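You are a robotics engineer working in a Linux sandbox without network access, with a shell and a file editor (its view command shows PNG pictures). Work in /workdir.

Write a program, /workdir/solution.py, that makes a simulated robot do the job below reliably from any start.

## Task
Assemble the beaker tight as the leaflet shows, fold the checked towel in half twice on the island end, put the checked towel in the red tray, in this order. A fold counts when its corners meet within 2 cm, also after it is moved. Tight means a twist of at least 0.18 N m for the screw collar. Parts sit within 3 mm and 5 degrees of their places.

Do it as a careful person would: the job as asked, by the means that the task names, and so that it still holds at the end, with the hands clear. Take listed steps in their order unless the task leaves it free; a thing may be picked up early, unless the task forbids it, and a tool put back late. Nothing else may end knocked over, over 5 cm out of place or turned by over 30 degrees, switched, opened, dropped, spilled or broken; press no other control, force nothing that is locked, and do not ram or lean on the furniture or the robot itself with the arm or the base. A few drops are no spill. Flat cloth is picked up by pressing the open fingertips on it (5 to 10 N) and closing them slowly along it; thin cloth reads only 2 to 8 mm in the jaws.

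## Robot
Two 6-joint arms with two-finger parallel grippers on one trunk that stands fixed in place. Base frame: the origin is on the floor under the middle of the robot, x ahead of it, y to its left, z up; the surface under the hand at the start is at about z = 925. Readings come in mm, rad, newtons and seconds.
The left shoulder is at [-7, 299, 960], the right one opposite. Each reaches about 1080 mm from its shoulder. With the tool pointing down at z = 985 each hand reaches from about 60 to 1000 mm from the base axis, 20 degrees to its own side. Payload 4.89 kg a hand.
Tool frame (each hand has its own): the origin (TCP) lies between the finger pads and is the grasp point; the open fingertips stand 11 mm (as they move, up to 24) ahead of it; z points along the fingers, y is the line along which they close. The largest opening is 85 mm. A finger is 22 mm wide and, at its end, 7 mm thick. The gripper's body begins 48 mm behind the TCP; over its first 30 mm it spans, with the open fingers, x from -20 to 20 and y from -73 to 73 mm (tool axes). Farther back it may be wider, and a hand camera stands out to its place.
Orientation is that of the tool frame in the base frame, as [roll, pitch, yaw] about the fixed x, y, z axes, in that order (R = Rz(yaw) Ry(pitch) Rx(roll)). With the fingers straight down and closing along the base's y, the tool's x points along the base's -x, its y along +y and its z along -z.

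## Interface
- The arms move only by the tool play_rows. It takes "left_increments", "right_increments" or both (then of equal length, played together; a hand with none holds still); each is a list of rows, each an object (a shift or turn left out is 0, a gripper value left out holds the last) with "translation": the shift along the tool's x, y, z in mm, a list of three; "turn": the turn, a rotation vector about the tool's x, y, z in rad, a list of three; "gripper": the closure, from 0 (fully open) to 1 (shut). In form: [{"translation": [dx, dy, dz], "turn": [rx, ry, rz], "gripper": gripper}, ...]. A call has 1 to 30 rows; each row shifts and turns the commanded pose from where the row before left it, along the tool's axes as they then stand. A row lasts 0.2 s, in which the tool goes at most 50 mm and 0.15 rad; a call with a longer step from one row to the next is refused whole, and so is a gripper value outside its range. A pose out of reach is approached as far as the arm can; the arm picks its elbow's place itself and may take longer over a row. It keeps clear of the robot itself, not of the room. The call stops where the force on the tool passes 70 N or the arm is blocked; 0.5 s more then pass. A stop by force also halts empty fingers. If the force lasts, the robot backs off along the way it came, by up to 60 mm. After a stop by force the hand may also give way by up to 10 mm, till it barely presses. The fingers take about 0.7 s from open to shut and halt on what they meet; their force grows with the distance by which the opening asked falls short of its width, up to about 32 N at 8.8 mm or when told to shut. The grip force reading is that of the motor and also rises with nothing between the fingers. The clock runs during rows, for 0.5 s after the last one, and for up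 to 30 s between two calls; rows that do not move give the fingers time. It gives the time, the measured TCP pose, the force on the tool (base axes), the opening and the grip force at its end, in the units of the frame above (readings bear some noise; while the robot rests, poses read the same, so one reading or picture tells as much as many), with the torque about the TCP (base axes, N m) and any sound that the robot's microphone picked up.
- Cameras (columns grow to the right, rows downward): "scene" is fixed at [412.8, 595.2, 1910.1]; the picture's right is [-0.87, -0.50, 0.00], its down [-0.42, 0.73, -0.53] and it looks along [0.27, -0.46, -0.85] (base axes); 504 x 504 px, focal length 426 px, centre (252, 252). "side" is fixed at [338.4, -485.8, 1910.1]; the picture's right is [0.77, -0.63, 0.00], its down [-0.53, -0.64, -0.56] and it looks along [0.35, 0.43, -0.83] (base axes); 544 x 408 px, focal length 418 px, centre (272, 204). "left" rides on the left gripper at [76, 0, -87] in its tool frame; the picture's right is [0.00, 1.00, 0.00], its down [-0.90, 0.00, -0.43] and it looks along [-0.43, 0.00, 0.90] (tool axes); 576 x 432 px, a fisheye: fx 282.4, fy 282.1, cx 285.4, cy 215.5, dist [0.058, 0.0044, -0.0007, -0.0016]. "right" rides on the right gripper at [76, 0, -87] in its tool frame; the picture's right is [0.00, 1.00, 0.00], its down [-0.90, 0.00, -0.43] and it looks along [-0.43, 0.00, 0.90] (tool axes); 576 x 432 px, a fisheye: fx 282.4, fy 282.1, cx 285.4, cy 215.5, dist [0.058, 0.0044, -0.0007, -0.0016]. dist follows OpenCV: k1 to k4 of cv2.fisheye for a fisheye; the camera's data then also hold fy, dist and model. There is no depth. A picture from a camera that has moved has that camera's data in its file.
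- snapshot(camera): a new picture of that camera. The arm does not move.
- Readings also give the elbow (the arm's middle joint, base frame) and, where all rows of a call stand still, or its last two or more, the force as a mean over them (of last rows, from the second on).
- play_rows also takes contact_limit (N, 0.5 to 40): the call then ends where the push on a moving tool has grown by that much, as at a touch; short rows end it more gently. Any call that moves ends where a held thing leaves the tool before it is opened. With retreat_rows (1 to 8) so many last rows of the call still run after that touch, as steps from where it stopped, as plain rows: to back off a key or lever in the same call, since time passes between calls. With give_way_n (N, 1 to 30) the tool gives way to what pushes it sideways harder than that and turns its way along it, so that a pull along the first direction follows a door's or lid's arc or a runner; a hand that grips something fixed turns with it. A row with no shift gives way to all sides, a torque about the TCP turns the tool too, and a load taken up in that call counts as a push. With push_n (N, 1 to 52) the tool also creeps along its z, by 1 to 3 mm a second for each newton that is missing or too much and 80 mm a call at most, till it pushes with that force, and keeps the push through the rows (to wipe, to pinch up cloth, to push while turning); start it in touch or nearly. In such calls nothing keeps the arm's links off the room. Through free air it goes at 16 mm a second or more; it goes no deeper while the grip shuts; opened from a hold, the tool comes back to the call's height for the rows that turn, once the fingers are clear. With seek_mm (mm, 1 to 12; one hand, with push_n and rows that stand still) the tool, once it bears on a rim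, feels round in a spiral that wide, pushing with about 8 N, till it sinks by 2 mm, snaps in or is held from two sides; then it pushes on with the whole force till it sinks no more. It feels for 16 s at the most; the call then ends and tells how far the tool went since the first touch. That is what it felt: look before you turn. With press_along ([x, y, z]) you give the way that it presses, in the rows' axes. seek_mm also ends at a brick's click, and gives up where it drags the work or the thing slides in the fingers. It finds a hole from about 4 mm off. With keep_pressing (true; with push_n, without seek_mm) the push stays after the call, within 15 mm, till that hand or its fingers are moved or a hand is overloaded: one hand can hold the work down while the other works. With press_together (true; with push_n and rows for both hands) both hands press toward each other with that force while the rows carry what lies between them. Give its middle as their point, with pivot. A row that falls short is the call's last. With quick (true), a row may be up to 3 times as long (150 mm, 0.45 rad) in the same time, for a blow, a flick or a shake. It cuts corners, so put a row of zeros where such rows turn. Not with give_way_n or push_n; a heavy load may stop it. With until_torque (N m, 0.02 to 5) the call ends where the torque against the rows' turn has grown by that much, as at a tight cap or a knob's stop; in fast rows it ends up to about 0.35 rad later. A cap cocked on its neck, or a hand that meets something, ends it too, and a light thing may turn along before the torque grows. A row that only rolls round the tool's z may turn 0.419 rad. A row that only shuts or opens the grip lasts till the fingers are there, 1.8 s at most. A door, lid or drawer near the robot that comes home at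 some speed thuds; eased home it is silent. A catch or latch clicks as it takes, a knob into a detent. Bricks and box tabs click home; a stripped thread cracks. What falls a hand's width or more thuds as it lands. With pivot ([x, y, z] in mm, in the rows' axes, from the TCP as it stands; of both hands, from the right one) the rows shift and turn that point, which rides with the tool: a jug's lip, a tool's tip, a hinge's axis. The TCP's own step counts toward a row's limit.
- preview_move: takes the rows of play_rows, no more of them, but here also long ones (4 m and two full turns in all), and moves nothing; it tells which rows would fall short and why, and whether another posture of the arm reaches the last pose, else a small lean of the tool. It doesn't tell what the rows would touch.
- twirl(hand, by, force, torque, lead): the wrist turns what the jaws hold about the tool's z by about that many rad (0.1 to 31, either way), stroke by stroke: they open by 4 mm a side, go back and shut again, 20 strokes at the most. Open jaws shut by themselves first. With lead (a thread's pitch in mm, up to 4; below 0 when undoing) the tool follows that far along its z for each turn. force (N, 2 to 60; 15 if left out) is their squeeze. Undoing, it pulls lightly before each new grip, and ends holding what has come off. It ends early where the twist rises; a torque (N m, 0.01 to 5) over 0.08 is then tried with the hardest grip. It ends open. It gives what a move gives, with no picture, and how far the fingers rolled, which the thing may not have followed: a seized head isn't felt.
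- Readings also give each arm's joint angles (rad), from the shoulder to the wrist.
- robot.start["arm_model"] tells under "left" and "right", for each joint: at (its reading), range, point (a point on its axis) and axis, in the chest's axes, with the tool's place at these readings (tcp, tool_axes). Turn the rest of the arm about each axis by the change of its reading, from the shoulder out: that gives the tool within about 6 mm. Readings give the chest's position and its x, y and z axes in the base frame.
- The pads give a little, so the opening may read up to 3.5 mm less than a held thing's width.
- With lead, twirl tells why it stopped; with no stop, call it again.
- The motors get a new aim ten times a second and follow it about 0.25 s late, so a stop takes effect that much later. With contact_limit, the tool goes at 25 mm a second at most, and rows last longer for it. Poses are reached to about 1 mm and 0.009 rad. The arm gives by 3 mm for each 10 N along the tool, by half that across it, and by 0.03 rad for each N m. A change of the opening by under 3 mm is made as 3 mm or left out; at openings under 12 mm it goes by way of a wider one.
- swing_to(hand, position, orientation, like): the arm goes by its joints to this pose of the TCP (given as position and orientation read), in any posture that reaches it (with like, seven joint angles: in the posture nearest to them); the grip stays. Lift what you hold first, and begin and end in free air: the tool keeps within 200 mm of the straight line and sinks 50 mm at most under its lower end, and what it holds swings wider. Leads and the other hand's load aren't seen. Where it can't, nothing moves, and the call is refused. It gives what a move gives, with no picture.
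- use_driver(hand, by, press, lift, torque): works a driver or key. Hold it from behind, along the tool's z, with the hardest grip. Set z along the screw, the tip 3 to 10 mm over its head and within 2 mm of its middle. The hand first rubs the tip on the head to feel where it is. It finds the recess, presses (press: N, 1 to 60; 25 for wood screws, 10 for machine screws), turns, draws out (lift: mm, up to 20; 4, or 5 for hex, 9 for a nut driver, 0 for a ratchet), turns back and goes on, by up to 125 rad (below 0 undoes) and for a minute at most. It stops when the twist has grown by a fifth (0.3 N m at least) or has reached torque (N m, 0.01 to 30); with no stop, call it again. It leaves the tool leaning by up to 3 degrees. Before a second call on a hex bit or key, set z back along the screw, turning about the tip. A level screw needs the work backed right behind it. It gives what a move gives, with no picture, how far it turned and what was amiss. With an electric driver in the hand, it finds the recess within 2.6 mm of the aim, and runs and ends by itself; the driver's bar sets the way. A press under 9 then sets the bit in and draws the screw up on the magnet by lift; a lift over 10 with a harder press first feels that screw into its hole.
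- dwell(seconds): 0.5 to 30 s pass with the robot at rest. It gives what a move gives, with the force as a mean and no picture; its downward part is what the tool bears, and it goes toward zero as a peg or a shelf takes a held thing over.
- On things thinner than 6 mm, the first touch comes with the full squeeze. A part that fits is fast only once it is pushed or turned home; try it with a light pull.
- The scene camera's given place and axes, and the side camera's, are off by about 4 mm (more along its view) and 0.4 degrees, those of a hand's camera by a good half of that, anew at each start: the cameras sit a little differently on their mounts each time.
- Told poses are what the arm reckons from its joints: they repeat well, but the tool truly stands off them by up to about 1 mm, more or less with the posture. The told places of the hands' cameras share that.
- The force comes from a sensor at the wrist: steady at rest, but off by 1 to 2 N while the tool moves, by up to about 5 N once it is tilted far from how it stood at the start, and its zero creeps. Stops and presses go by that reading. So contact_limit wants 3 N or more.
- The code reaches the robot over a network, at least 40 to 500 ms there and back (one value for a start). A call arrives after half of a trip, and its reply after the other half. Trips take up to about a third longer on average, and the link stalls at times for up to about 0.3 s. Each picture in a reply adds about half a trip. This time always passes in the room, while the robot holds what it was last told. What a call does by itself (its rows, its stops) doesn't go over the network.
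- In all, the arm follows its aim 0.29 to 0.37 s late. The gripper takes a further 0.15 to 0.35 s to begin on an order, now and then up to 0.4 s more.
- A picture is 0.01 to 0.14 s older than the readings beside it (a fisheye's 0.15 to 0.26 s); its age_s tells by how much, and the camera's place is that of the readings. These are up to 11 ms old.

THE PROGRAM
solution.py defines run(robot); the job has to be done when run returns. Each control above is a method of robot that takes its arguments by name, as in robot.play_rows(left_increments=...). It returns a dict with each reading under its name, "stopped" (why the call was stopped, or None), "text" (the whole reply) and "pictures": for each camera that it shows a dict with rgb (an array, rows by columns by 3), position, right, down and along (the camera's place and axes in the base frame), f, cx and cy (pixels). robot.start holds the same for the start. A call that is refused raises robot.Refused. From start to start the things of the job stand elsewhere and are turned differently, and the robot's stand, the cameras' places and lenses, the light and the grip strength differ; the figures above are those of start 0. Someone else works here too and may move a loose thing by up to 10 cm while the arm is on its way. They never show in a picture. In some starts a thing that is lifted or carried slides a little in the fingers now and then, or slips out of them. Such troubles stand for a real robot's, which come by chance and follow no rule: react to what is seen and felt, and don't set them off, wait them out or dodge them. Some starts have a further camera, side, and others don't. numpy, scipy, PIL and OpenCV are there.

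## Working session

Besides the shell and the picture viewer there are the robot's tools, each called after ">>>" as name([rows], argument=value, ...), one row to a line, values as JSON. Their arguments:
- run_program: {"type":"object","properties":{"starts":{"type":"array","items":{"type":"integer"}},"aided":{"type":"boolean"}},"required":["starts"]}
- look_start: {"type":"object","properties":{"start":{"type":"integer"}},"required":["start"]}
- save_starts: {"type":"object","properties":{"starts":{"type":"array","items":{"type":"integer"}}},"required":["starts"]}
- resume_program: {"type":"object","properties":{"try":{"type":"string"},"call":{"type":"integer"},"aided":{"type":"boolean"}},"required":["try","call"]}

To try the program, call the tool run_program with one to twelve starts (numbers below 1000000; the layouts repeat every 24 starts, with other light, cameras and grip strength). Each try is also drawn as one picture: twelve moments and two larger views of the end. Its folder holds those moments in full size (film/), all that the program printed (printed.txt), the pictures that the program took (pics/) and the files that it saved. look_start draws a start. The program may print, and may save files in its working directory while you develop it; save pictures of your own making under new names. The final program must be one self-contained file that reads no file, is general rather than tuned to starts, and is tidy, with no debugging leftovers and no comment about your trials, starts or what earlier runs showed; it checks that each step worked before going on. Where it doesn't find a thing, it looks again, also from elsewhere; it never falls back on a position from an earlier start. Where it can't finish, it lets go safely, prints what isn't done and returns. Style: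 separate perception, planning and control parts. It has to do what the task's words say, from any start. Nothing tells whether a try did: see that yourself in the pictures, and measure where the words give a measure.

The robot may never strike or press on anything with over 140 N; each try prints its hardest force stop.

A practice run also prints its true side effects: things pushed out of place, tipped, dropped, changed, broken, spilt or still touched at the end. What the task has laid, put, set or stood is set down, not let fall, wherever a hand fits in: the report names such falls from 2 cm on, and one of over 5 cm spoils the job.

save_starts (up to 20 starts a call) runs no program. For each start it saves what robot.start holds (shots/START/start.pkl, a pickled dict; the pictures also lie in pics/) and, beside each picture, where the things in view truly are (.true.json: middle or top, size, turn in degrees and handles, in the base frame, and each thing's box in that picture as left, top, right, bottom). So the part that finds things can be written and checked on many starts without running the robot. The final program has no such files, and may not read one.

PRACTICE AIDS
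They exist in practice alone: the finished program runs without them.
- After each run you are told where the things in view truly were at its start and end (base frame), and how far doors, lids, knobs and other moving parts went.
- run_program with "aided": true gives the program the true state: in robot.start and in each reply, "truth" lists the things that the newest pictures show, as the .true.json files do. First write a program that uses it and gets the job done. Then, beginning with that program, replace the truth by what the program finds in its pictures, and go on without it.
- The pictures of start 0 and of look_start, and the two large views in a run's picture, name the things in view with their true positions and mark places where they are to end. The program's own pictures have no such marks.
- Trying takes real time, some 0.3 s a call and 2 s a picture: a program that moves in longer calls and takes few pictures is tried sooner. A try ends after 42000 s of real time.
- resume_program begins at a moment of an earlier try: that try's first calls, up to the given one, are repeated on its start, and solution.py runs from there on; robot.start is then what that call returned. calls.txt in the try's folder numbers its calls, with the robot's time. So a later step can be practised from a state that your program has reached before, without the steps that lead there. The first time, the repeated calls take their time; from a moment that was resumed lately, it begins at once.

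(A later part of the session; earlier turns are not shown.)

```bash
cd /workdir && cat dev/src/d1_beaker.py
```

```text
@dataclass
class Load:
    """A part between the fingers: its pose in the tool frame, and the opening that it reads."""
    shape: Shape
    held: Pose
    width: float


class Handler:
    """Finds, takes and puts down the beaker's parts with one hand."""

    def __init__(self, hand, scene):
        self.hand, self.scene, self.load = hand, scene, None

    def go(self, goal, step=45.0):
        self.hand.go(goal, self.scene.obstacles(), self.load and self.load.held(self.load.shape.points), step)

    def look(self):
        view = self.hand.look()
        view.carried = [(self.load.shape, view.tool @ self.load.held)] if self.load else []
        return view

    def views_of(self, target, distance, yaws):
        views = []
        for yaw in yaws:
            self.go(looking_at(target, yaw, distance + 60 * bool(self.load), self.hand.mount, self.hand.arm))
            views.append(self.look())
        return views

    def floors(self, shape):
        return [TABLE, BOARD_TOP] + [BOARD_TOP + 13] * (shape is RING)

    def survey(self):
        """Find the board, what stands around it and, as far as they show, the parts."""
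        scene = self.scene
        for middle in ([760, -330], [700, -450], [700, -150]):
            views = self.views_of(at_height(middle, TABLE), 400, (0.9, -0.9, 0))
            scene.board = find_board(views)
            if scene.board:
                break
        else:
            raise Trouble('the board with the parts is not to be seen')
        scene.clutter = find_clutter(views)
        for shape in (RING, CUP, COLLAR, POST, SPOUT, COVER):
            pose, support = Finder(shape, views, scene.others(shape)).search(scene.board.centre, 200, self.floors(shape))
            if support > shape.sure:
                scene.note(shape, pose)

    def close_views(self, shape):
        """Two near views of a shape, from the side on which less stands in the way."""
        middle = self.scene.poses[shape](shape.middle)
        offsets = self.scene.obstacles(shape, *self.scene.fitted) - middle
        in_way = lambda yaw: np.sum(norm(offsets - np.outer(offsets[:, 2], Z - 0.5 * heading(yaw))) < 45)
        yaws = min([(0.9, -0.9), (1.7, 0), (0, -1.7)], key=lambda pair: sum(map(in_way, pair)))
        return self.views_of(middle, 230 + 0.4 * shape.height, yaws)

    def confirm(self, shape):
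        """Look from near by where a shape is noted, and correct the note. Gives the views if it is there."""
        for _ in range(3):
            views, noted = self.close_views(shape), self.scene.poses[shape]
            finder = Finder(shape, views, self.scene.hiding(shape))
            pose, support = finder.follow(noted)
            if support < shape.sure + 0.12:
                pose, support = max((pose, support), finder.search(noted.p, 110, self.floors(shape)), key=lambda fit: fit[1])
            if shape is CUP and pose.axis[2] > 0.999:
                pose, support = finder.refine(self.scene.standing(pose), [3, 3, 0.1], 1e-4, (3, 2, 1, 1))
            if support < shape.sure - 0.1:
                break
            self.scene.note(shape, pose)
            if norm(pose(shape.middle) - noted(shape.middle)) < 30:
                return views if support > shape.sure else None
        return None

    def locate(self, shape):
        """Find a shape, if need be by looking round for it, and give two near views of it."""
        scene = self.scene
        last = scene.poses[shape].p if shape in scene.poses else scene.board.centre
        places = [last, scene.board.centre] + [last + 220 * heading(a) for a in np.radians([180, 120, 240, 60, 300])]
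        views = shape in scene.poses and self.confirm(shape)
        while places and not views:
            place = at_height(np.clip(places.pop(0)[:2], [430, -650], [850, 100]), TABLE)
            finder = Finder(shape, self.views_of(place, 380, (0.9, 0, -0.9)), scene.others(shape))
            pose, support = finder.search(place, 230, self.floors(shape))
            if support > shape.sure - 0.1:
                scene.note(shape, pose)
                views = self.confirm(shape)
        if not views:
            raise Trouble(f'the {shape.name} is not to be found')
        return views

    def still_there(self, shape, view):
        return Finder(shape, [view], self.scene.hiding(shape)).support(self.scene.poses[shape]) > 0.12

    def check_load(self):
        """Measure how the held part sits in the fingers, and give the view."""
        view, load = self.look(), self.load
        pose, support = Finder(load.shape, [view]).refine_held(view.tool @ load.held, view.tool)
        if abs(self.hand.opening - load.width) > 4 or support < 0.1:
            self.load = None
            self.scene.poses[load.shape] = resting(load.shape, np.eye(3), at_height(view.tool(load.held.p), TABLE))
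            raise Trouble(f'the {load.shape.name} has left the fingers')
        change = norm(pose(load.shape.points) - view.tool(load.held(load.shape.points))).max()
        if support > 0.2 and (change > 2.5 or not load.shape.round):
            if load.shape.round and angle_between(pose.axis, view.tool.R @ load.held.axis) < 0.04:
                pose = Pose(pose(load.shape.middle), view.tool.R @ load.held.R) @ Pose(-load.shape.middle)
            load.held, view.carried = view.tool.inverse() @ pose, [(load.shape, pose)]
        return view

    def take(self, shape, grip, views):
        """Close the fingers on a located shape and lift it a little."""
        hand, scene, first = self.hand, self.scene, self.scene.poses[shape]
        hand.set_opening(grip.opening)
        brink = 8 + tip_ahead(grip.opening) - (grip.tool.inverse()(shape.points)[:, 2].min() if shape.round else 0)
        self.go(backed_off(first @ grip.tool, brink + 30))
        hand.move(backed_off(first @ grip.tool, brink), step=5, contact_limit=6)
        last = self.look()
        pose, _ = Finder(shape, views + [last], scene.hiding(shape)).settled(first)
        if shape.round:
            pose = Pose(pose.p, turn_onto(first.axis, pose.axis) @ first.R)
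        scene.poses[shape], tool = pose, pose @ grip.tool
        if self.still_there(shape, last):
            hand.trim(backed_off(tool, brink))
            if hand.move(tool, step=5, contact_limit=6) or norm(hand.pose.p - tool.p) < 2.5:
                hand.set_opening(grip.width - 3 if shape is COVER else 0)
                if abs(hand.opening - grip.width) < 3.5:
                    self.load = Load(shape, hand.pose.inverse() @ pose if shape.round else grip.held.inverse(), hand.opening)
                    del scene.poses[shape]
                    hand.rise(18)
                    return self.check_load()
                hand.set_opening(grip.opening)
        hand.move(backed_off(tool, brink + 30), step=20)
        raise Trouble(f'the fingers have missed the {shape.name}')

    def tool_for(self, target):
        return target @ self.load.held.inverse()

    def lower_onto(self, target, beyond):
        """Lower the held part from just above to a pose, and on till it touches. Gives how far above it stops."""
        self.hand.move(self.tool_for(target).shifted(-beyond * Z), step=2.5, contact_limit=4)
        return self.height_over(target)

    def height_over(self, target):
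        return self.hand.pose(self.load.held.p)[2] - target.p[2]

    def release(self):
        load, self.load = self.load, None
        self.scene.note(load.shape, self.hand.pose @ load.held)
        self.hand.set_opening(load.width + 16)
        self.hand.move(backed_off(self.hand.pose, 55), step=15)

    def put_down(self, target):
        self.go(self.tool_for(target).shifted(25 * Z), 25)
        self.check_load()
        self.hand.trim(self.tool_for(target).shifted(10 * Z))
        self.lower_onto(target, 15)
        self.release()

    def let_go(self):
        """Put down what the hand still holds, on the bare island."""
        if self.load:
            spot = self.scene.free_spot(self.scene.board.corners[0] - 110 * X - 10 * Y, 110)
            self.put_down(self.upright_at(spot + self.load.shape.height * Z))

    def fetch(self, shape):
        """Have a part in the hand, held so that it can be fitted."""
        arm, scene = self.hand.arm, self.scene
        if self.load:
            return self.check_load()
        for _ in range(3):
            views = self.locate(shape)
            pose = scene.poses[shape]
            grip = choose_grip(shape, pose, grips_for(shape), scene, arm)
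            if grip:
                return self.take(shape, grip, views)
            grip = shape is RING and choose_grip(shape, pose, list(band_grips()), scene, arm)
            if not grip:
                break
            self.take(shape, grip, views)
            spot = scene.free_spot(scene.board.corners[3] - 100 * X, 110)
            self.put_down(handier_pose(pose, self.load.held, spot, scene, arm))
        raise Trouble(f'the {shape.name} cannot be taken as it lies')

    def upright_at(self, place):
        """A pose of the held part with its top at that place, one that the arm can reach."""
        for R in upright_turns(self.load.shape, self.load.held, self.hand.pose):
            tool = self.tool_for(Pose(place, R))
            if self.hand.arm.reaches(tool, tool.shifted(90 * Z)):
                return Pose(place, R)
        raise Trouble(f'the place of the {self.load.shape.name} is out of reach')


def persist(step, *args, tries=7):
    """Do a step; where it doesn't work, do it anew."""
    for tries_left in reversed(range(tries)):
        try:
            return step(*args)
        except Trouble:
            if not tries_left:
                raise


class Assembler(Handler):
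    """Puts the beaker together."""

    ENTRY = {RING: 22, SPOUT: 9, COLLAR: 10, COVER: 8}
    WISHED_TWIST, LEAST_TWIST = 0.30, 0.22

    def assemble(self):
        self.survey()
        persist(self.stand_cup_aside)
        for shape in (RING, SPOUT, COLLAR):
            persist(self.fit, shape)
        persist(self.tighten, tries=3)
        persist(self.close_cover)

    def stand_cup_aside(self):
        """Stand the cup on the bare island, where the hand has room and the towel will pass it by."""
        self.fetch(CUP)
        self.let_go()

    def aim(self, shape):
        """Bring the held part just over its seat on the cup, and give that seat."""
        scene, views = self.scene, []
        for rise, aside in ((55, 90), (8, 0)):
            seat = self.upright_at(scene.poses[CUP].p + SEATS[shape] * Z)
            tool = self.tool_for(seat)
            self.go(tool.shifted((self.ENTRY[shape] + rise) * Z + aside * at_height(tool.R[:, 1], 0)), 25)
            views.append(self.check_load())
            cup, support = Finder(CUP, views, scene.others(CUP)).refine(scene.poses[CUP], [3, 3, 0.2], 1e-4)
            scene.note(CUP, cup if support > 0.2 else scene.poses[CUP])
            if support < 0.2 or not self.still_there(CUP, views[-1]):
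                self.locate(CUP)
                raise Trouble('the cup keeps moving')
        seat = Pose(scene.poses[CUP].p + SEATS[shape] * Z, seat.R)
        self.hand.trim(self.tool_for(seat).shifted((self.ENTRY[shape] + 3) * Z))
        return seat

    def hook_on(self, seat, low):
        """Start the held part on the rim slantwise, and give its seat as it then lies."""
        hand = self.hand
        above, beside, drawn, level = hooking(seat, MOUTHS[self.load.shape], low)
        hand.rise(6)
        hand.move(self.tool_for(above), step=5)
        hand.trim(self.tool_for(above))
        hand.move(self.tool_for(beside), step=1.0, contact_limit=3)
        dip = self.height_over(drawn) * Z
        hand.move(self.tool_for(drawn.shifted(dip + 0.3 * Z)), step=1.0)
        hand.move(*(self.tool_for(drawn.toward(level, share).shifted(dip)) for share in np.linspace(0.2, 1, 5)))
        return Pose(at_height(level.p, seat.p[2]), seat.R)

    def slip_on(self, seat):
        """Lower the held part onto its seat; slantwise, where it catches on the rim."""
        hand, shape = self.hand, self.load.shape
        ahead = unit(at_height(hand.pose.R[:, 0] * np.sign(hand.pose.R[0, 0]), 0))
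        for low in (None, ahead, np.cross(Z, ahead), -ahead):
            if self.lower_onto(seat if low is None else self.hook_on(seat, low), 3) > 2.5:
                if shape is not RING:
                    hand.press(10)
                    hand.ease()
                if self.height_over(seat) > 2.5:
                    self.check_load()
            if self.height_over(seat) < 4:
                return
        hand.rise(30)
        raise Trouble(f'the {shape.name} does not go onto the cup')

    def put_on(self, shape):
        self.fetch(shape)
        self.slip_on(self.aim(shape))
        self.release()

    def fit(self, shape):
        """Put a part on the cup, and see that it sits there."""
        scene = self.scene
        self.put_on(shape)
        views = self.locate(CUP)
        seat = Pose(scene.poses[CUP].p + SEATS[shape] * Z, scene.poses[shape].R)
        pose, support = Finder(shape, views).settled(seat)
        if support < 0.25 or norm(pose.p - seat.p) > 4.5 or angle_between(pose.axis, Z) > 0.1:
            raise Trouble(f'the {shape.name} does not sit in its place')
        scene.poses[shape] = Pose(seat.p, pose.R)
        scene.fitted.append(shape)

    def grip_collar(self):
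        """Grip the collar by its upper step, with the wrist turned back for a long stroke."""
        hand, top = self.hand, self.scene.poses[COLLAR].p
        bearing = np.arctan2(*(top - hand.arm.points[0])[1::-1])
        tool = Pose(top + (tip_ahead(COLLAR_STEP_WIDTH) - COLLAR_STEP_HEIGHT + 1.5) * Z, pointing_down(bearing + 2.2))
        hand.set_opening(70)
        self.go(tool.shifted(35 * Z))
        if self.still_there(CUP, self.look()) and hand.move(tool.shifted(3 * Z), step=5, contact_limit=6):
            hand.trim(tool)
            hand.set_opening(0)
            if abs(hand.opening - COLLAR_STEP_WIDTH) < 2.5:
                return
            hand.set_opening(70)
        hand.rise(40)
        self.locate(CUP)
        raise Trouble('the fingers have missed the collar')

    def tighten(self):
        """Screw the collar down. The fingertips push on its ledge, which keeps the cup from turning along."""
        hand, scene = self.hand, self.scene
        for _ in range(4):
            self.grip_collar()
            rest, twist = hand.read('moment')[2], 0.0
            hand.press(35)
            if not hand.play([{'turn': [0, 0, 0.15]}] * 30, push_n=35, until_torque=0.08):
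                hand.press(52)
                for _ in range(11):
                    hand.play([{'turn': [0, 0, 0.025]}] * 3, push_n=52)
                    twist = max(twist, hand.read('moment')[2] - rest)
                    if twist > self.WISHED_TWIST:
                        break
            hand.ease()
            top = hand.pose.p + (COLLAR_STEP_HEIGHT - tip_ahead(COLLAR_STEP_WIDTH)) * Z
            scene.note(CUP, Pose(at_height(top, scene.poses[CUP].p[2])))
            scene.poses[COLLAR] = Pose(top)
            hand.set_opening(70)
            hand.rise(35)
            if twist > self.LEAST_TWIST and top[2] - scene.poses[CUP].p[2] < TIGHT_COLLAR + 1.8:
                return
        raise Trouble('the collar does not come tight')

    def close_cover(self):
        """Put the cover on and press it home with the fingertips, till it snaps."""
        hand = self.hand
        self.fetch(COVER)
        hand.rig.sounds = ''
        self.put_on(COVER)
        if 'snap' in hand.rig.sounds:
            return
        tool = Pose(self.scene.poses[COVER].p + tip_ahead(10) * Z, pointing_down())
        self.go(tool.shifted(25 * Z))
        hand.set_opening(10)
        if self.still_there(CUP, self.look()):
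            hand.trim(tool.shifted(10 * Z))
            hand.move(tool.shifted(-5 * Z), step=2.5, contact_limit=4)
            for force in (15, 30, 42, 52):
                hand.press(force, 8)
                if 'snap' in hand.rig.sounds:
                    break
            hand.ease()
        snapped = 'snap' in hand.rig.sounds
        hand.rise(60)
        hand.set_opening(WIDEST)
        if not snapped:
            self.locate(CUP)
            raise Trouble('the cover does not snap on')
```

```bash
cd /workdir && cat dev/src/b3_flat.py dev/src/c2_folds.py
```

```text
@dataclass
class Quad:
    """Four corners on the island, anticlockwise from the near right one."""
    corners: np.ndarray

    @property
    def centre(self):
        return self.corners.mean(axis=0)

    @property
    def forward(self):
        return unit(self.corners[1] + self.corners[2] - self.corners[0] - self.corners[3])

    @property
    def leftward(self):
        return np.cross(Z, self.forward)

    @property
    def size(self):
        sides = norm(np.roll(self.corners, -1, axis=0) - self.corners)
        return (sides[:2] + sides[2:]) / 2

    def corner_toward(self, way):
        return self.corners[np.argmax((self.corners - self.centre) @ way)]

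    def outside(self, points):
        """How far the points lie outside; below 0 inside."""
        sides = np.roll(self.corners, -1, axis=0) - self.corners
        return np.max([(points - corner) @ unit(np.cross(side, Z)) for corner, side in zip(self.corners, sides)], axis=0)


class PlanView:
    """The island from above at one height, put together from several views."""

    def __init__(self, views, z, cell=2.0, low=(220, -850), high=(1120, 700)):
        self.views, self.z, self.cell = views, z, cell
        xs, ys = np.arange(low[0], high[0], cell), np.arange(low[1], high[1], cell)
        self.places = np.stack(np.broadcast_arrays(xs[:, None], ys[None], z), axis=-1).astype(np.float32)
        self.uv = [view.project(self.places) for view in views]
        self.seen = np.array([sample(view.sees(), uv) > 0.5 for view, uv in zip(views, self.uv)])

    def where(self, test):
        """The cells that pass the test in most of the views that show them."""
        votes = np.array([sample(np.float32(test(view)), uv) for view, uv in zip(self.views, self.uv)])
        return np.uint8((votes * self.seen).sum(axis=0) > 0.51 * self.seen.sum(axis=0))

    def tidied(self, mask, operation, width):
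        disc = cv2.getStructuringElement(cv2.MORPH_ELLIPSE, (int(width / self.cell) | 1,) * 2)
        return cv2.morphologyEx(mask, operation, disc, borderType=cv2.BORDER_CONSTANT, borderValue=0)

    @staticmethod
    def largest(mask):
        labels, count = ndimage.label(mask)
        return labels == np.bincount(labels.ravel())[1:].argmax() + 1 if count else np.zeros(mask.shape, bool)

    def rectangle(self, mask):
        corners = cv2.boxPoints(cv2.minAreaRect(np.ascontiguousarray(self.places[mask][:, :2])))
        offsets = corners - corners.mean(axis=0)
        corners = corners[np.argsort(np.arctan2(offsets[:, 1], offsets[:, 0]))]
        first = np.argmin([(corners[k] + corners[k - 1])[0] - (corners[k - 2] + corners[k - 3])[0] for k in range(4)])
        return Quad(np.c_[np.roll(corners, -first, axis=0), np.full(4, self.z)])


BOARD_TOP = TABLE + 12
TRAY_RIM = TABLE + 35
TRAY_SIZE = (214, 294)
TOWEL_SIZE = np.array([297.0, 417.0])


def find_board(views):
    plan = PlanView(views, BOARD_TOP)
    wood = plan.where(lambda view: (np.abs(view.red - view.blue - 0.55) < 0.22) & (view.blue < -0.2) & (view.red > 0.08))
    wood = plan.tidied(wood, cv2.MORPH_OPEN, 10) > 0
    if plan.largest(wood).sum() * plan.cell ** 2 < 20000:
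        return None
    core = plan.rectangle(plan.largest(wood))
    longer = Quad(core.corners + np.outer([-70, 70, 70, -70], core.forward))
    return plan.rectangle(wood & (longer.outside(plan.places) < 0))


def find_clutter(views):
    """Points on the heap of orange cloth beside the board."""
    plan = PlanView(views, TABLE + 25, 8.0)
    heap = plan.tidied(plan.where(lambda view: (view.red > 0.28) & (view.blue < -0.4)), cv2.MORPH_OPEN, 24)
    return plan.places[plan.tidied(heap, cv2.MORPH_ERODE, 24) > 0] + 20 * Z


def find_edge(view):
    """The x of the island's near edge in front of the robot, or None. The camera has to be over the island."""
    plan = PlanView([view], TABLE, 1.0, (150, -220), (view.camera.p[0] + 20, 220))
    colour = cv2.GaussianBlur(sample(view.colour, plan.uv[0]), (0, 0), 1.5)
    bare = sample(np.float32((np.hypot(view.red, view.blue) < 0.1) & (np.abs(view.light) < 0.45)), plan.uv[0])
    inside, outside = (np.roll(ndimage.uniform_filter1d(bare, 24, axis=0), shift, axis=0) for shift in (-17, 17))
    cloth = plan.tidied(plan.tidied(stripes_in(plan), cv2.MORPH_CLOSE, 44), cv2.MORPH_DILATE, 12)
    seen = ndimage.minimum_filter1d(plan.seen[0] & (cloth == 0), 25, axis=0)
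    steps = np.minimum(norm(np.gradient(colour, axis=0)), 0.03) * np.maximum(inside - 0.7 * outside, 0) * seen
    scores = (steps.sum(axis=1) / np.maximum(seen.sum(axis=1), 150))[:-40]
    rim = np.flatnonzero(scores > 0.7 * scores.max(initial=0))
    return float(plan.places[rim[rim > rim.max() - 12], 0, 0].mean()) if scores.max(initial=0) > 0.008 else None


def long_axis(quad):
    """The way along the longer sides that leads away from the robot."""
    axis = quad.forward if quad.size[0] > quad.size[1] else quad.leftward
    return axis * np.sign(axis[0])


def find_tray(views, way=None):
    """The tray's rim. Where a way along it is given, the end in that way may be hidden."""
    plan = PlanView(views, TRAY_RIM)
    red = plan.tidied(plan.where(lambda view: (view.red > 0.3) & (view.blue > -0.3 * view.red)), cv2.MORPH_OPEN, 4)
    red = plan.largest(plan.tidied(red, cv2.MORPH_CLOSE, 10))
    if red.sum() * plan.cell ** 2 < 8000:
        return None
    tray = plan.rectangle(red)
    if way is not None:
        axis = max((tray.forward, tray.leftward, -tray.forward, -tray.leftward), key=lambda axis: axis @ way)
        runs = tray.corners @ axis
        tray = Quad(tray.corners + np.outer((runs > runs.mean()) * (TRAY_SIZE[1] - np.ptp(runs)), axis))
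    return tray if np.abs(np.sort(tray.size) - TRAY_SIZE).max() < 18 else None


@dataclass
class Cloth(Quad):
    """The towel's outline. fill is the share of the four corners' area that it covers, stray what lies outside."""
    fill: float
    stray: float
    whole: bool

    @property
    def folds(self):
        """How often it is folded in half: 0, 1 or 2; None where it lies otherwise."""
        if self.fill > 0.92 and self.stray < 16:
            for folds, size in enumerate((self.size, self.size * [2, 1], np.sort(self.size) * 2)):
                if np.all(size < TOWEL_SIZE + 24) and np.all(size > TOWEL_SIZE - (24, 24, 46)[folds]):
                    return folds
        return None


def stripes_in(plan):
    """The cells that show the towel's green stripes."""
    green = plan.where(lambda view: (np.minimum(-view.red, -view.blue) > 0.13) & (view.light > -0.9) & (view.blue > -0.6))
    return plan.tidied(green, cv2.MORPH_OPEN, 3)


def find_corner(views, corner, ways, lengths):
    """The towel's corner near a supposed one, or None. Its two edges run off the given ways, flat for such lengths."""
    plan = PlanView(views, corner[2], 1.0, corner - 200, corner + 200)
    runs = (plan.places[stripes_in(plan) > 0] - corner) @ np.transpose(ways)
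    runs = runs[np.all((runs > -30) & (runs < lengths), axis=1)]
    flat = [np.sort(runs[runs[:, 1 - k] > 30, k]) for k in (0, 1)]
    if min(map(len, flat)) < 200:
        return None
    shift = np.array([side[8] - 1 for side in flat])
    return corner + shift @ np.array(ways) if np.abs(shift).max() < 20 else None


def find_towel(views, rises=(2, 7, 12)):
    """The towel's outline, at that height over the island at which the views agree best on its stripes."""
    plans = [PlanView(views, TABLE + rise, 1.5) for rise in rises]
    plan, stripes = max(((plan, stripes_in(plan)) for plan in plans), key=lambda pair: pair[1].sum())
    cloth = plan.largest(plan.tidied(stripes, cv2.MORPH_CLOSE, 44))
    if cloth.sum() * plan.cell ** 2 < 8000:
        return None
    frame, points = plan.rectangle(cloth), plan.places[cloth & (stripes > 0)]
    lines = []
    for start, end in zip(frame.corners, np.roll(frame.corners, -1, axis=0)):
        along = unit(end - start)
        out = np.cross(along, Z)
        u, v = (points - start) @ along, (points - start) @ out
        bins = np.int32(u / norm(end - start) * max(3, int(norm(end - start) / 38)) * 0.999)
        ends = np.array([(u[bins == k][v[bins == k].argmax()], v[bins == k].max()) for k in np.unique(bins)])
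        slopes = [(b[1] - a[1]) / (b[0] - a[0]) for a in ends for b in ends if b[0] > a[0] + 25]
        slope = np.clip(np.median(slopes or [0]), -0.4, 0.4)
        offset = np.median(ends[:, 1] - slope * ends[:, 0]) + plan.cell / 2
        normal = out - slope * along
        lines.append(np.r_[normal[:2], normal @ (start + offset * out)])
    pairs = [np.array([lines[k - 1], lines[k]]) for k in range(4)]
    quad = Quad(np.array([at_height(np.linalg.solve(pair[:, :2], pair[:, 2]), plan.z) for pair in pairs]))
    depth = quad.outside(plan.places)
    return Cloth(quad.corners, cloth[depth < -12].sum() / max(1, np.sum(depth < -12)), max(0.0, np.percentile(depth[cloth], 99.9)),
                 plan.seen.any(axis=0)[np.abs(depth) < 8].mean() > 0.97)



def tips_at(point, height, inward, side, lean=0.0):
    """The tool pose with the shut fingertips at a height over a point, closing along inward.

    The camera is on the left (side 1) or the right (side -1) as seen along inward; a lean lowers the outer finger.
    """
    left = np.cross(Z, inward)
    R = turned(-lean * left) @ np.c_[side * left, np.cross(-Z, side * left), -Z]
    return Pose(at_height(point, TABLE + height) - tip_ahead(0) * R[:, 2], R)


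def tips_of(tool):
    return at_height(tool(tip_ahead(0) * Z), TABLE)


@dataclass
class Pinch:
    """Where a hand takes the towel: by an edge, so far along it from a corner, with the outer finger just outside."""
    corner: np.ndarray
    inward: np.ndarray
    along: np.ndarray
    inset: float
    side: int
    opening: float
    layers: int

    def __post_init__(self):
        self.thickness = 0.5 + 0.6 * self.layers

    @property
    def taken(self):
        """How much cloth lies between the fingers."""
        return self.opening - 4

    @property
    def point(self):
        return self.corner + self.inset * self.along + self.taken * self.inward

    def pose(self, height, ahead=0.0):
        return tips_at(self.point + ahead * self.inward, height, self.inward, self.side)

    def astride(self, height, opening=None):
        """The pose with the inner fingertip over the point, and the outer one lower by the cloth's thickness."""
        opening = opening or self.opening
        R = tips_at(self.point, 0, self.inward, self.side, self.thickness / max(opening, 30)).R
        inner = R @ [0, np.sign(R[:, 1] @ self.inward) * opening / 2, tip_ahead(self.opening)]
        return Pose(at_height(self.point, TABLE + height) - inner, R)


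def rising(length):
    """The first half of a fold's arc as (way, height) pairs, for so long a run of cloth from the fingers."""
    return length * np.array([(0.04, 0.19), (0.22, 0.36), (0.5, 0.444)])


def landing(length, height):
    """The second half of the arc, the way counted from its end."""
    return [(-0.225 * length, 0.265 * length), (-15, height + 18), (0, height)]


STACK_DIAGONAL = norm(TOWEL_SIZE) / 2
OVERHANG = 40.0


def edge_place(centre, edge):
    """Where the folded towel's middle is to lie, so that a corner stands out over the island's edge."""
    return np.array([edge + STACK_DIAGONAL / 2 - OVERHANG, np.clip(centre[1], -60, 5), TABLE])


def sliding(start, goal, turn):
    """Tool poses that take the folded towel from one place to another; it is turned before it nears the edge."""
    between = goal + min(max(start[0] - goal[0], 0), 60) * X
    poses = []
    for a, b, yaws in ((start, between, (-turn / 2, turn / 2)), (between, goal, (turn / 2, turn / 2))):
        count = int(max(norm(b - a) / 9, abs(yaws[1] - yaws[0]) / 0.08)) + 2
        poses += [Pose(at_height(place, TABLE + tip_ahead(WIDEST)), pointing_down(yaw))
                  for place, yaw in zip(np.linspace(a, b, count), np.linspace(*yaws, count))]
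    return poses


def by_faces(tip, yaw, pitch, opening=0.0):
    """The tool pose with the upper fingertip at a place, and the fingers pitched forward, one over the other."""
    R = pointing_down(yaw, pitch) @ turned(-np.pi / 2 * Z)
    return Pose(tip - R @ [0, np.sign(R[:, 1] @ heading(yaw)) * opening / 2, tip_ahead(opening)], R)


class Transfer:
    """The way of the folded towel into the tray. It hangs by its four corners, and is laid down along its diagonal."""

    LIFTING = [(0, 0.13, 0.96), (0.3, 0.62, 0.7), (0.7, 1.0, 0.35), (0.85, 1.3, 0.35)]
    LAYING = [(1, 1.3, 0.35), (1, 1.07, 0.35), (0.845, 0.94, 0.35), (0.44, 0.64, 0.47), (0.1, 0.29, 0.47), (0, 0.055, 0.47)]

    def __init__(self, hold, corner):
        self.hold, self.inset = hold, norm((hold - corner)[:2])
        self.length = STACK_DIAGONAL - self.inset

    def poses(self, stages, foot, yaw, arm):
        """Tool poses for stages of a way, a height (both as shares of the hanging length) and a least pitch."""
        poses = []
        for way, height, pitch in stages:
            tip = at_height(foot, TABLE) + self.length * (way * heading(yaw) + height * Z)
            options = [by_faces(tip, yaw, more) for more in np.arange(pitch, 1.3, 0.1)]
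            poses.append(next((pose for pose in options if arm.solve(pose, 0.08) is not None), None))
        if None in poses:
            raise Trouble('a place for the towel is out of reach')
        return poses

    def lifting(self, arm):
        return self.poses(self.LIFTING, self.hold, 0.0, arm)

    def laying(self, tray, arm):
        along = long_axis(tray)
        yaw = np.arctan2(along[1], along[0]) - np.arctan2(*TOWEL_SIZE)
        foot = tray.centre - (STACK_DIAGONAL / 2 - self.inset) * heading(yaw) + 5 * along
        return self.poses(self.LAYING, foot, yaw + 0.06, arm)
```

```bash
cd /workdir && cat dev/src/d2_towel.py; cat dev/debug_towel.py
```

```text
class Folder:
    """Folds the towel and lays it in the tray."""

    LEAST_OPENING = {1: 0.8, 2: 4.2}

    def __init__(self, rig, scene):
        self.rig, self.scene = rig, scene
        self.around = np.array([720.0, 50, TABLE])
        self.loose_way = X + Y
        self.edge = None

    def finish(self):
        """Look at the towel and do the step that it calls for, till it lies folded in the tray."""
        steps, margin = {0: self.fold_away, 1: self.fold_across, 2: self.lay_in_tray}, 11
        for _ in range(10):
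            towel, tray = self.survey(), self.scene.tray
            if towel.folds is None:
                raise Trouble('the towel lies crumpled')
            if towel.folds == 2 and tray.outside(towel.corners).max() < -margin:
                return
            try:
                if tray.outside(towel.centre) < 0:
                    self.centre_in_tray(towel)
                    margin = 2
                else:
                    steps[towel.folds](towel)
            except Trouble:
                self.put_back()
        raise Trouble('the towel does not get folded and into the tray')

    def go(self, hand, goal, step=45.0):
        if hand.pose.p[2] < TABLE + 110:
            hand.rise(TABLE + 120 - hand.pose.p[2])
        hand.travel(goal, max(TABLE + 120, cruising_height(hand.pose.p, goal.p, 30, self.scene.obstacles())), step)

    def park(self, hand):
        self.go(hand, Pose(at_height(hand.arm.points[0] + 340 * X, 1230), pointing_down()))

    def stand_clear(self):
        for hand in (self.rig.left, self.rig.right):
            if hand.pose.p[2] < TABLE + 250:
                self.park(hand)

    def look_at(self, target):
        """Look down on a place with the nearer hand, once the other one is out of its way."""
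        hand, other = sorted((self.rig.left, self.rig.right), key=lambda one: norm(one.arm.points[0] - target))
        goal = looking_at(at_height(target, TABLE), 0, 400, hand.mount, hand.arm, 0.2, 0.36)
        if abs(other.pose.p[1] - goal.p[1]) < 300 or (other.pose.p - goal.p)[1] * other.arm.points[0][1] < 0:
            self.park(other)
        self.go(hand, goal)
        return hand.look()

    def survey(self):
        """Look from above, from elsewhere if need be, and give the towel's outline; the tray is noted too."""
        for shift in (0 * X, -120 * X, 100 * X, 200 * Y, -200 * Y):
            middle = np.clip(self.around + shift, [450, -250, 0], [820, 300, TABLE])
            views = [self.look_at(middle + aside * Y) for aside in (-170, 170)]
            self.scene.tray = find_tray(views) or self.scene.tray
            towel = find_towel(views)
            if towel:
                self.around = towel.centre
                if towel.whole and self.scene.tray:
                    return towel
        raise Trouble('the towel or the tray is not to be seen')

    def carry(self, ways, step, least=0.8):
        """Take hands with cloth in them through lists of poses; least is what their fingers have to read."""
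        if not self.rig.follow(ways, step) or min(hand.opening for hand in ways) < least:
            raise Trouble('the towel has left the fingers')

    def pinch(self, pinches):
        """Press the open fingertips on the towel's edge, and slowly close the outer one toward the inner one."""
        rig = self.rig
        for hand, pinch in pinches.items():
            hand.set_opening(pinch.opening)
            self.go(hand, pinch.astride(100))
        rig.follow({hand: [pinch.astride(35)] for hand, pinch in pinches.items()}, 20)
        for hand, pinch in pinches.items():
            seen = find_corner([hand.look()], pinch.corner, (pinch.inward, pinch.along), (110, 130))
            if seen is None:
                raise Trouble('the towel is not where it was')
            pinch.corner = seen + (pinch.corner - seen) @ pinch.along * pinch.along
        for height in (24, 20):
            rig.follow({hand: [pinch.astride(height)] for hand, pinch in pinches.items()}, 8)
        unloaded = {hand: hand.tipping(pinch.inward) for hand, pinch in pinches.items()}
        rig.follow({hand: [pinch.astride(6 + pinch.thickness)] for hand, pinch in pinches.items()}, 8)
        rig.play({hand: [STILL] * 8 for hand in pinches}, push_n=10)
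        self.balance(pinches, unloaded)
        for _ in range(3):
            if rig.play({hand: self.closing(pinch, hand.opening) for hand, pinch in pinches.items()}, push_n=10):
                break
        rig.set_openings(pinches, 0)

    def balance(self, pinches, unloaded):
        """Lean the hands till both fingertips bear: the inner one on the cloth, the outer one on the island."""
        for _ in range(4):
            excess = {hand: hand.tipping(pinch.inward) - unloaded[hand] + 1 for hand, pinch in pinches.items()}
            DEBUG('    balance', *[x for hand in pinches for x in (excess[hand], pinches[hand].thickness, hand.read('ft_force')[2])])
            if max(map(abs, excess.values())) < 3:
                return
            rows = {}
            for hand, pinch in pinches.items():
                before = pinch.astride(0)
                pinch.thickness += np.clip(0.08 * excess[hand], -0.7, 0.7)
                rows[hand] = rows_along([before, pinch.astride(0)]) + [STILL] * 4
            self.rig.play(rows, push_n=10)

    @staticmethod
    def closing(pinch, opening):
        openings = np.linspace(max(min(opening, pinch.opening), 12), 12, int((pinch.opening - 12) / 3.3) + 1)
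        rows = rows_along([pinch.astride(0, width) for width in np.r_[openings, 5]])
        return [dict(row, gripper=closure(width)) for row, width in zip(rows, np.r_[openings[1:], 0])] + [STILL] * 3

    def let_go(self, strokes):
        """Open the fingers, stroke the end of the cloth out with them, and press it flat."""
        rig = self.rig
        rig.set_openings(strokes, 30)
        rig.follow({hand: [hand.pose.shifted(stroke)] for hand, stroke in strokes.items()}, 8)
        rig.play({hand: [STILL] * 7 for hand in strokes}, push_n=7)
        rig.follow({hand: [hand.pose.shifted(100 * Z)] for hand in strokes}, 15)

    def put_back(self):
        """Lower what the fingers still hold, and open them."""
        for hand in (self.rig.left, self.rig.right):
            if 0.8 < hand.opening < 20:
                hand.move(hand.pose.shifted((TABLE + 40 - hand.pose.p[2]) * Z), step=10, contact_limit=5)
            hand.set_opening(50)
            hand.rise(60)

    def fold(self, pinches, length, drag):
        """Pinch an edge, draw the towel straight, and lay that edge on the opposite one."""
        self.pinch(pinches)
        first = next(iter(pinches.values()))
        inward, run, least = first.inward, length - first.taken + 2, self.LEAST_OPENING[first.layers]
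        low, spread, down = 10 + 12 * first.layers, 4 * (len(pinches) - 1), 4 + 4 * first.layers
        for pinch in pinches.values():
            pinch.corner = pinch.corner - spread * pinch.along
        for ahead, height in ((-10, low + 6), (-drag, low)):
            try:
                self.carry({hand: [pinch.pose(height, ahead)] for hand, pinch in pinches.items()}, 9, least)
            except Trouble:
                self.rig.follow({hand: [pinch.pose(down, ahead)] for hand, pinch in pinches.items()}, 8)
                return self.let_go({hand: -pinch.taken * inward for hand, pinch in pinches.items()})
        self.around = self.around + (length / 4 - drag) * inward
        self.carry({hand: [pinch.pose(height, ahead - drag) for ahead, height in rising(run)]
                    for hand, pinch in pinches.items()}, 12)
        views, ends = [hand.look() for hand in pinches], {}
        for hand, pinch in pinches.items():
            start = pinch.point - drag * inward
            supposed = start + run * inward - pinch.inset * pinch.along
            seen = find_corner(views, supposed, (-inward, pinch.along), (run / 2 - 40, 140))
            end = (supposed if seen is None else seen) + pinch.inset * pinch.along
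            ends[hand] = end - (length + 2 - (end - start) @ inward) * inward
        self.carry({hand: [tips_at(ends[hand] + ahead * inward, height, inward, pinch.side)
                           for ahead, height in landing(run, down)] for hand, pinch in pinches.items()}, 9)
        self.let_go({hand: (pinch.taken + 11) * inward - 1.5 * spread * pinch.along for hand, pinch in pinches.items()})

    def fold_away(self, towel):
        """The first fold: the near edge onto the far one, after the towel is drawn out from beside the board."""
        inward, corners = towel.forward, towel.corners
        pinches = {self.rig.right: Pinch(corners[0], inward, towel.leftward, 18, -1, 46, 1),
                   self.rig.left: Pinch(corners[3], inward, -towel.leftward, 18, 1, 46, 1)}
        beside = (corners[1] - self.scene.board.corners[3]) @ inward
        drag = np.clip(min(beside - 20, corners[[0, 3], 0].min() - 270), 50, 300)
        self.fold(pinches, towel.size[0], drag)

    def fold_across(self, towel):
        """The second fold: the right end onto the left one, after that is drawn clear of the tray."""
        corners = towel.corners
        hand, other = sorted((self.rig.left, self.rig.right),
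                             key=lambda one: norm((corners - one.arm.points[0])[:, :2]).max())
        self.park(other)
        pinch = Pinch(corners[1], towel.leftward, -towel.forward, towel.size[0] / 2 - 5, 1, 50, 2)
        self.loose_way = corners[2] - towel.centre - towel.size[1] / 4 * towel.leftward
        self.fold({hand: pinch}, towel.size[1], 70)

    def locate_edge(self):
        hand = self.rig.left
        for x in (440, 540, 360):
            self.go(hand, Pose(np.array([x, 0, 1200.0]), pointing_down(np.pi / 2)))
            self.edge = find_edge(hand.look())
            if self.edge:
                return
        raise Trouble('the edge of the island is not to be seen')

    def slide(self, poses):
        """Press the open fingertips on the folded towel, and move it over the top with them."""
        hand = self.rig.left
        hand.set_opening(WIDEST)
        self.go(hand, poses[0].shifted(130 * Z))
        hand.move(poses[0].shifted(45 * Z), step=25)
        hand.move(poses[0].shifted(15 * Z), step=10)
        hand.play([STILL] * 9, push_n=7)
        hand.play(rows_along(poses) + [STILL] * 2, push_n=7)
        hand.rise(130)

    def bring_to_edge(self, towel):
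        """Slide the folded towel till its four corners stand out over the island's edge, and give their place."""
        hand, centre, corner = self.rig.left, towel.centre, towel.corner_toward(self.loose_way)
        hand.set_opening(WIDEST)
        if self.edge is None:
            self.locate_edge()
        for _ in range(6):
            turn = rotvec(turn_onto(corner - centre, -X))[2]
            poses = sliding(centre, edge_place(centre, self.edge), turn)
            if abs(turn) > 0.5:
                self.go(hand, poses[0].shifted(130 * Z))
            view = hand.look()
            towel = find_towel([view], rises=[8])
            if not towel or towel.folds != 2:
                break
            centre, corner = towel.centre, towel.corner_toward(self.loose_way)
            edge = find_edge(view)
            self.edge = edge if edge and abs(edge - self.edge) < 8 else self.edge
            self.around, self.loose_way = centre, corner - centre
            turn, goal = rotvec(turn_onto(corner - centre, -X))[2], edge_place(centre, self.edge)
            if abs(turn) < 0.15 and abs(self.edge - corner[0] - OVERHANG) < 6 and abs(goal[1] - centre[1]) < 15:
                return corner
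            self.slide(sliding(centre, goal, turn))
            centre, corner, self.loose_way = goal, goal - STACK_DIAGONAL / 2 * X, -X
            self.around = centre
            self.go(hand, Pose(goal + [-30, -40, 170], pointing_down(np.pi / 2)))
        raise Trouble('the towel does not come to the edge')

    def take_by_faces(self, corner):
        """Set the upper fingertip on the corners, and close the lower one from below. Gives the place of the hold."""
        hand, pitch = self.rig.left, Transfer.LIFTING[0][2]
        hold = np.array([self.edge - 2, corner[1], TABLE + 7])
        above = by_faces(hold + [-27, 0, 33], 0, pitch, 70)
        hand.set_opening(70)
        self.go(hand, above.shifted(90 * Z))
        hand.move(above, step=15)
        hand.trim(above)
        if hand.move(by_faces(hold, 0, pitch, 70), step=5, contact_limit=10):
            openings = np.r_[np.linspace(70, 12, 12), 5]
            rows = rows_along([by_faces(hold, 0, pitch, width) for width in openings])
            hand.play([dict(row, gripper=closure(width)) for row, width in zip(rows, openings[1:])] + [STILL] * 3)
            hand.set_opening(0)
            if 3.5 < hand.opening < 10:
                return hold
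        hand.move(backed_off(hand.pose, 10))
        hand.set_opening(30)
        hand.move(backed_off(hand.pose, 60), step=8)
        raise Trouble('the fingers have missed the corners')

    def lay_in_tray(self, towel):
        """Take the folded towel by its four corners and lay it lengthwise in the tray."""
        hand, scene = self.rig.left, self.scene
        self.park(self.rig.right)
        corner = self.bring_to_edge(towel)
        transfer = Transfer(self.take_by_faces(corner), corner)
        lifting = transfer.lifting(hand.arm)
        self.carry({hand: lifting[:1]}, 8)
        self.carry({hand: lifting[1:]}, 14)
        for _ in range(3):
            poses, known = transfer.laying(scene.tray, hand.arm), scene.tray
            hand.travel(poses[0], poses[0].p[2], 18)
            scene.tray = find_tray([hand.look()], long_axis(known)) or known
            if norm(scene.tray.centre - known.centre) < 12:
                break
        self.around, self.loose_way = scene.tray.centre, at_height(poses[-1].p - poses[0].p, 0)
        self.carry({hand: poses[1:]}, 10)
        hand.set_opening(16)
        hand.move(backed_off(hand.pose, 45), step=6)
        hand.rise(100)

    def centre_in_tray(self, towel):
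        tray = self.scene.tray
        turn = rotvec(turn_onto(long_axis(towel), long_axis(tray)))[2]
        self.slide(sliding(towel.centre, at_height(tray.centre, towel.centre[2]), turn))

def _towel():
    t = _T.get('checked towel')
    if not t: return ''
    C = np.array(t['own_corners']); d = lambda a, b: round(float(norm(C[a] - C[b])))
    return f"true {C[3].round().astype(int).tolist()} {(C[:3] - C[3]).round().astype(int).tolist()} d03 {d(0,3)} d12 {d(1,2)} max {max(d(a, b) for a in range(4) for b in range(4))} top {t['top_z']}"
_wrap(Folder, 'survey', lambda s, r, *a, **k: (DEBUG('survey folds', r.folds, r, r.corners[0, 2] - TABLE), DEBUG('   ', _towel()), CHECK('towel')))
_wrap(Folder, 'pinch', lambda s, r, p, *a, **k: DEBUG('pinch', *[x for h in p for x in (h, h.opening, h.pose(24 * Z) - TABLE * Z)]))
_wrap(Folder, 'carry', lambda s, r, p, *a, **k: DEBUG('  carry', *[x for h in p for x in (h.opening, h.pose(24 * Z) - TABLE * Z)]))
for _n in ('fold_away', 'fold_across', 'lay_in_tray'): _wrap(Folder, _n, lambda *a, **k: None)
_wrap(Folder, 'locate_edge', lambda s, r: DEBUG('edge', s.edge))
_wrap(Folder, 'slide', lambda s, r, p: DEBUG('  slide', p[0].p, p[-1].p))
_wrap(Folder, 'bring_to_edge', lambda s, r, t: DEBUG('at edge', s.edge, r, _towel()))
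_wrap(Folder, 'take_by_faces', lambda s, r, c: DEBUG('faces', s.rig.left.opening, s.rig.left.read('ft_force')))
_find_towel = find_towel
def find_towel(views, *a, **k):
    r = _find_towel(views, *a, **k)
    if len(views) == 1: DEBUG('  towel', r and r.folds, r)
    return r
_find_corner = find_corner
def find_corner(views, corner, *a):
    r = _find_corner(views, corner, *a)
    t = _T.get('checked towel'); near = ''
    if t and r is not None:
        C = np.array(t['own_corners']); near = (r - C[np.argmin(norm(C - r) + 3 * C[:, 2])])
    DEBUG('  corner', corner[:2], '->', None if r is None else r[:2], 'err', near); return r
_find_tray = find_tray
def find_tray(*a):
    r = _find_tray(*a); t = _T.get('red tray')
    DEBUG('  tray', r and r.size, 'err', r and t and (r.centre - t['centre'])[:2]); return r
```

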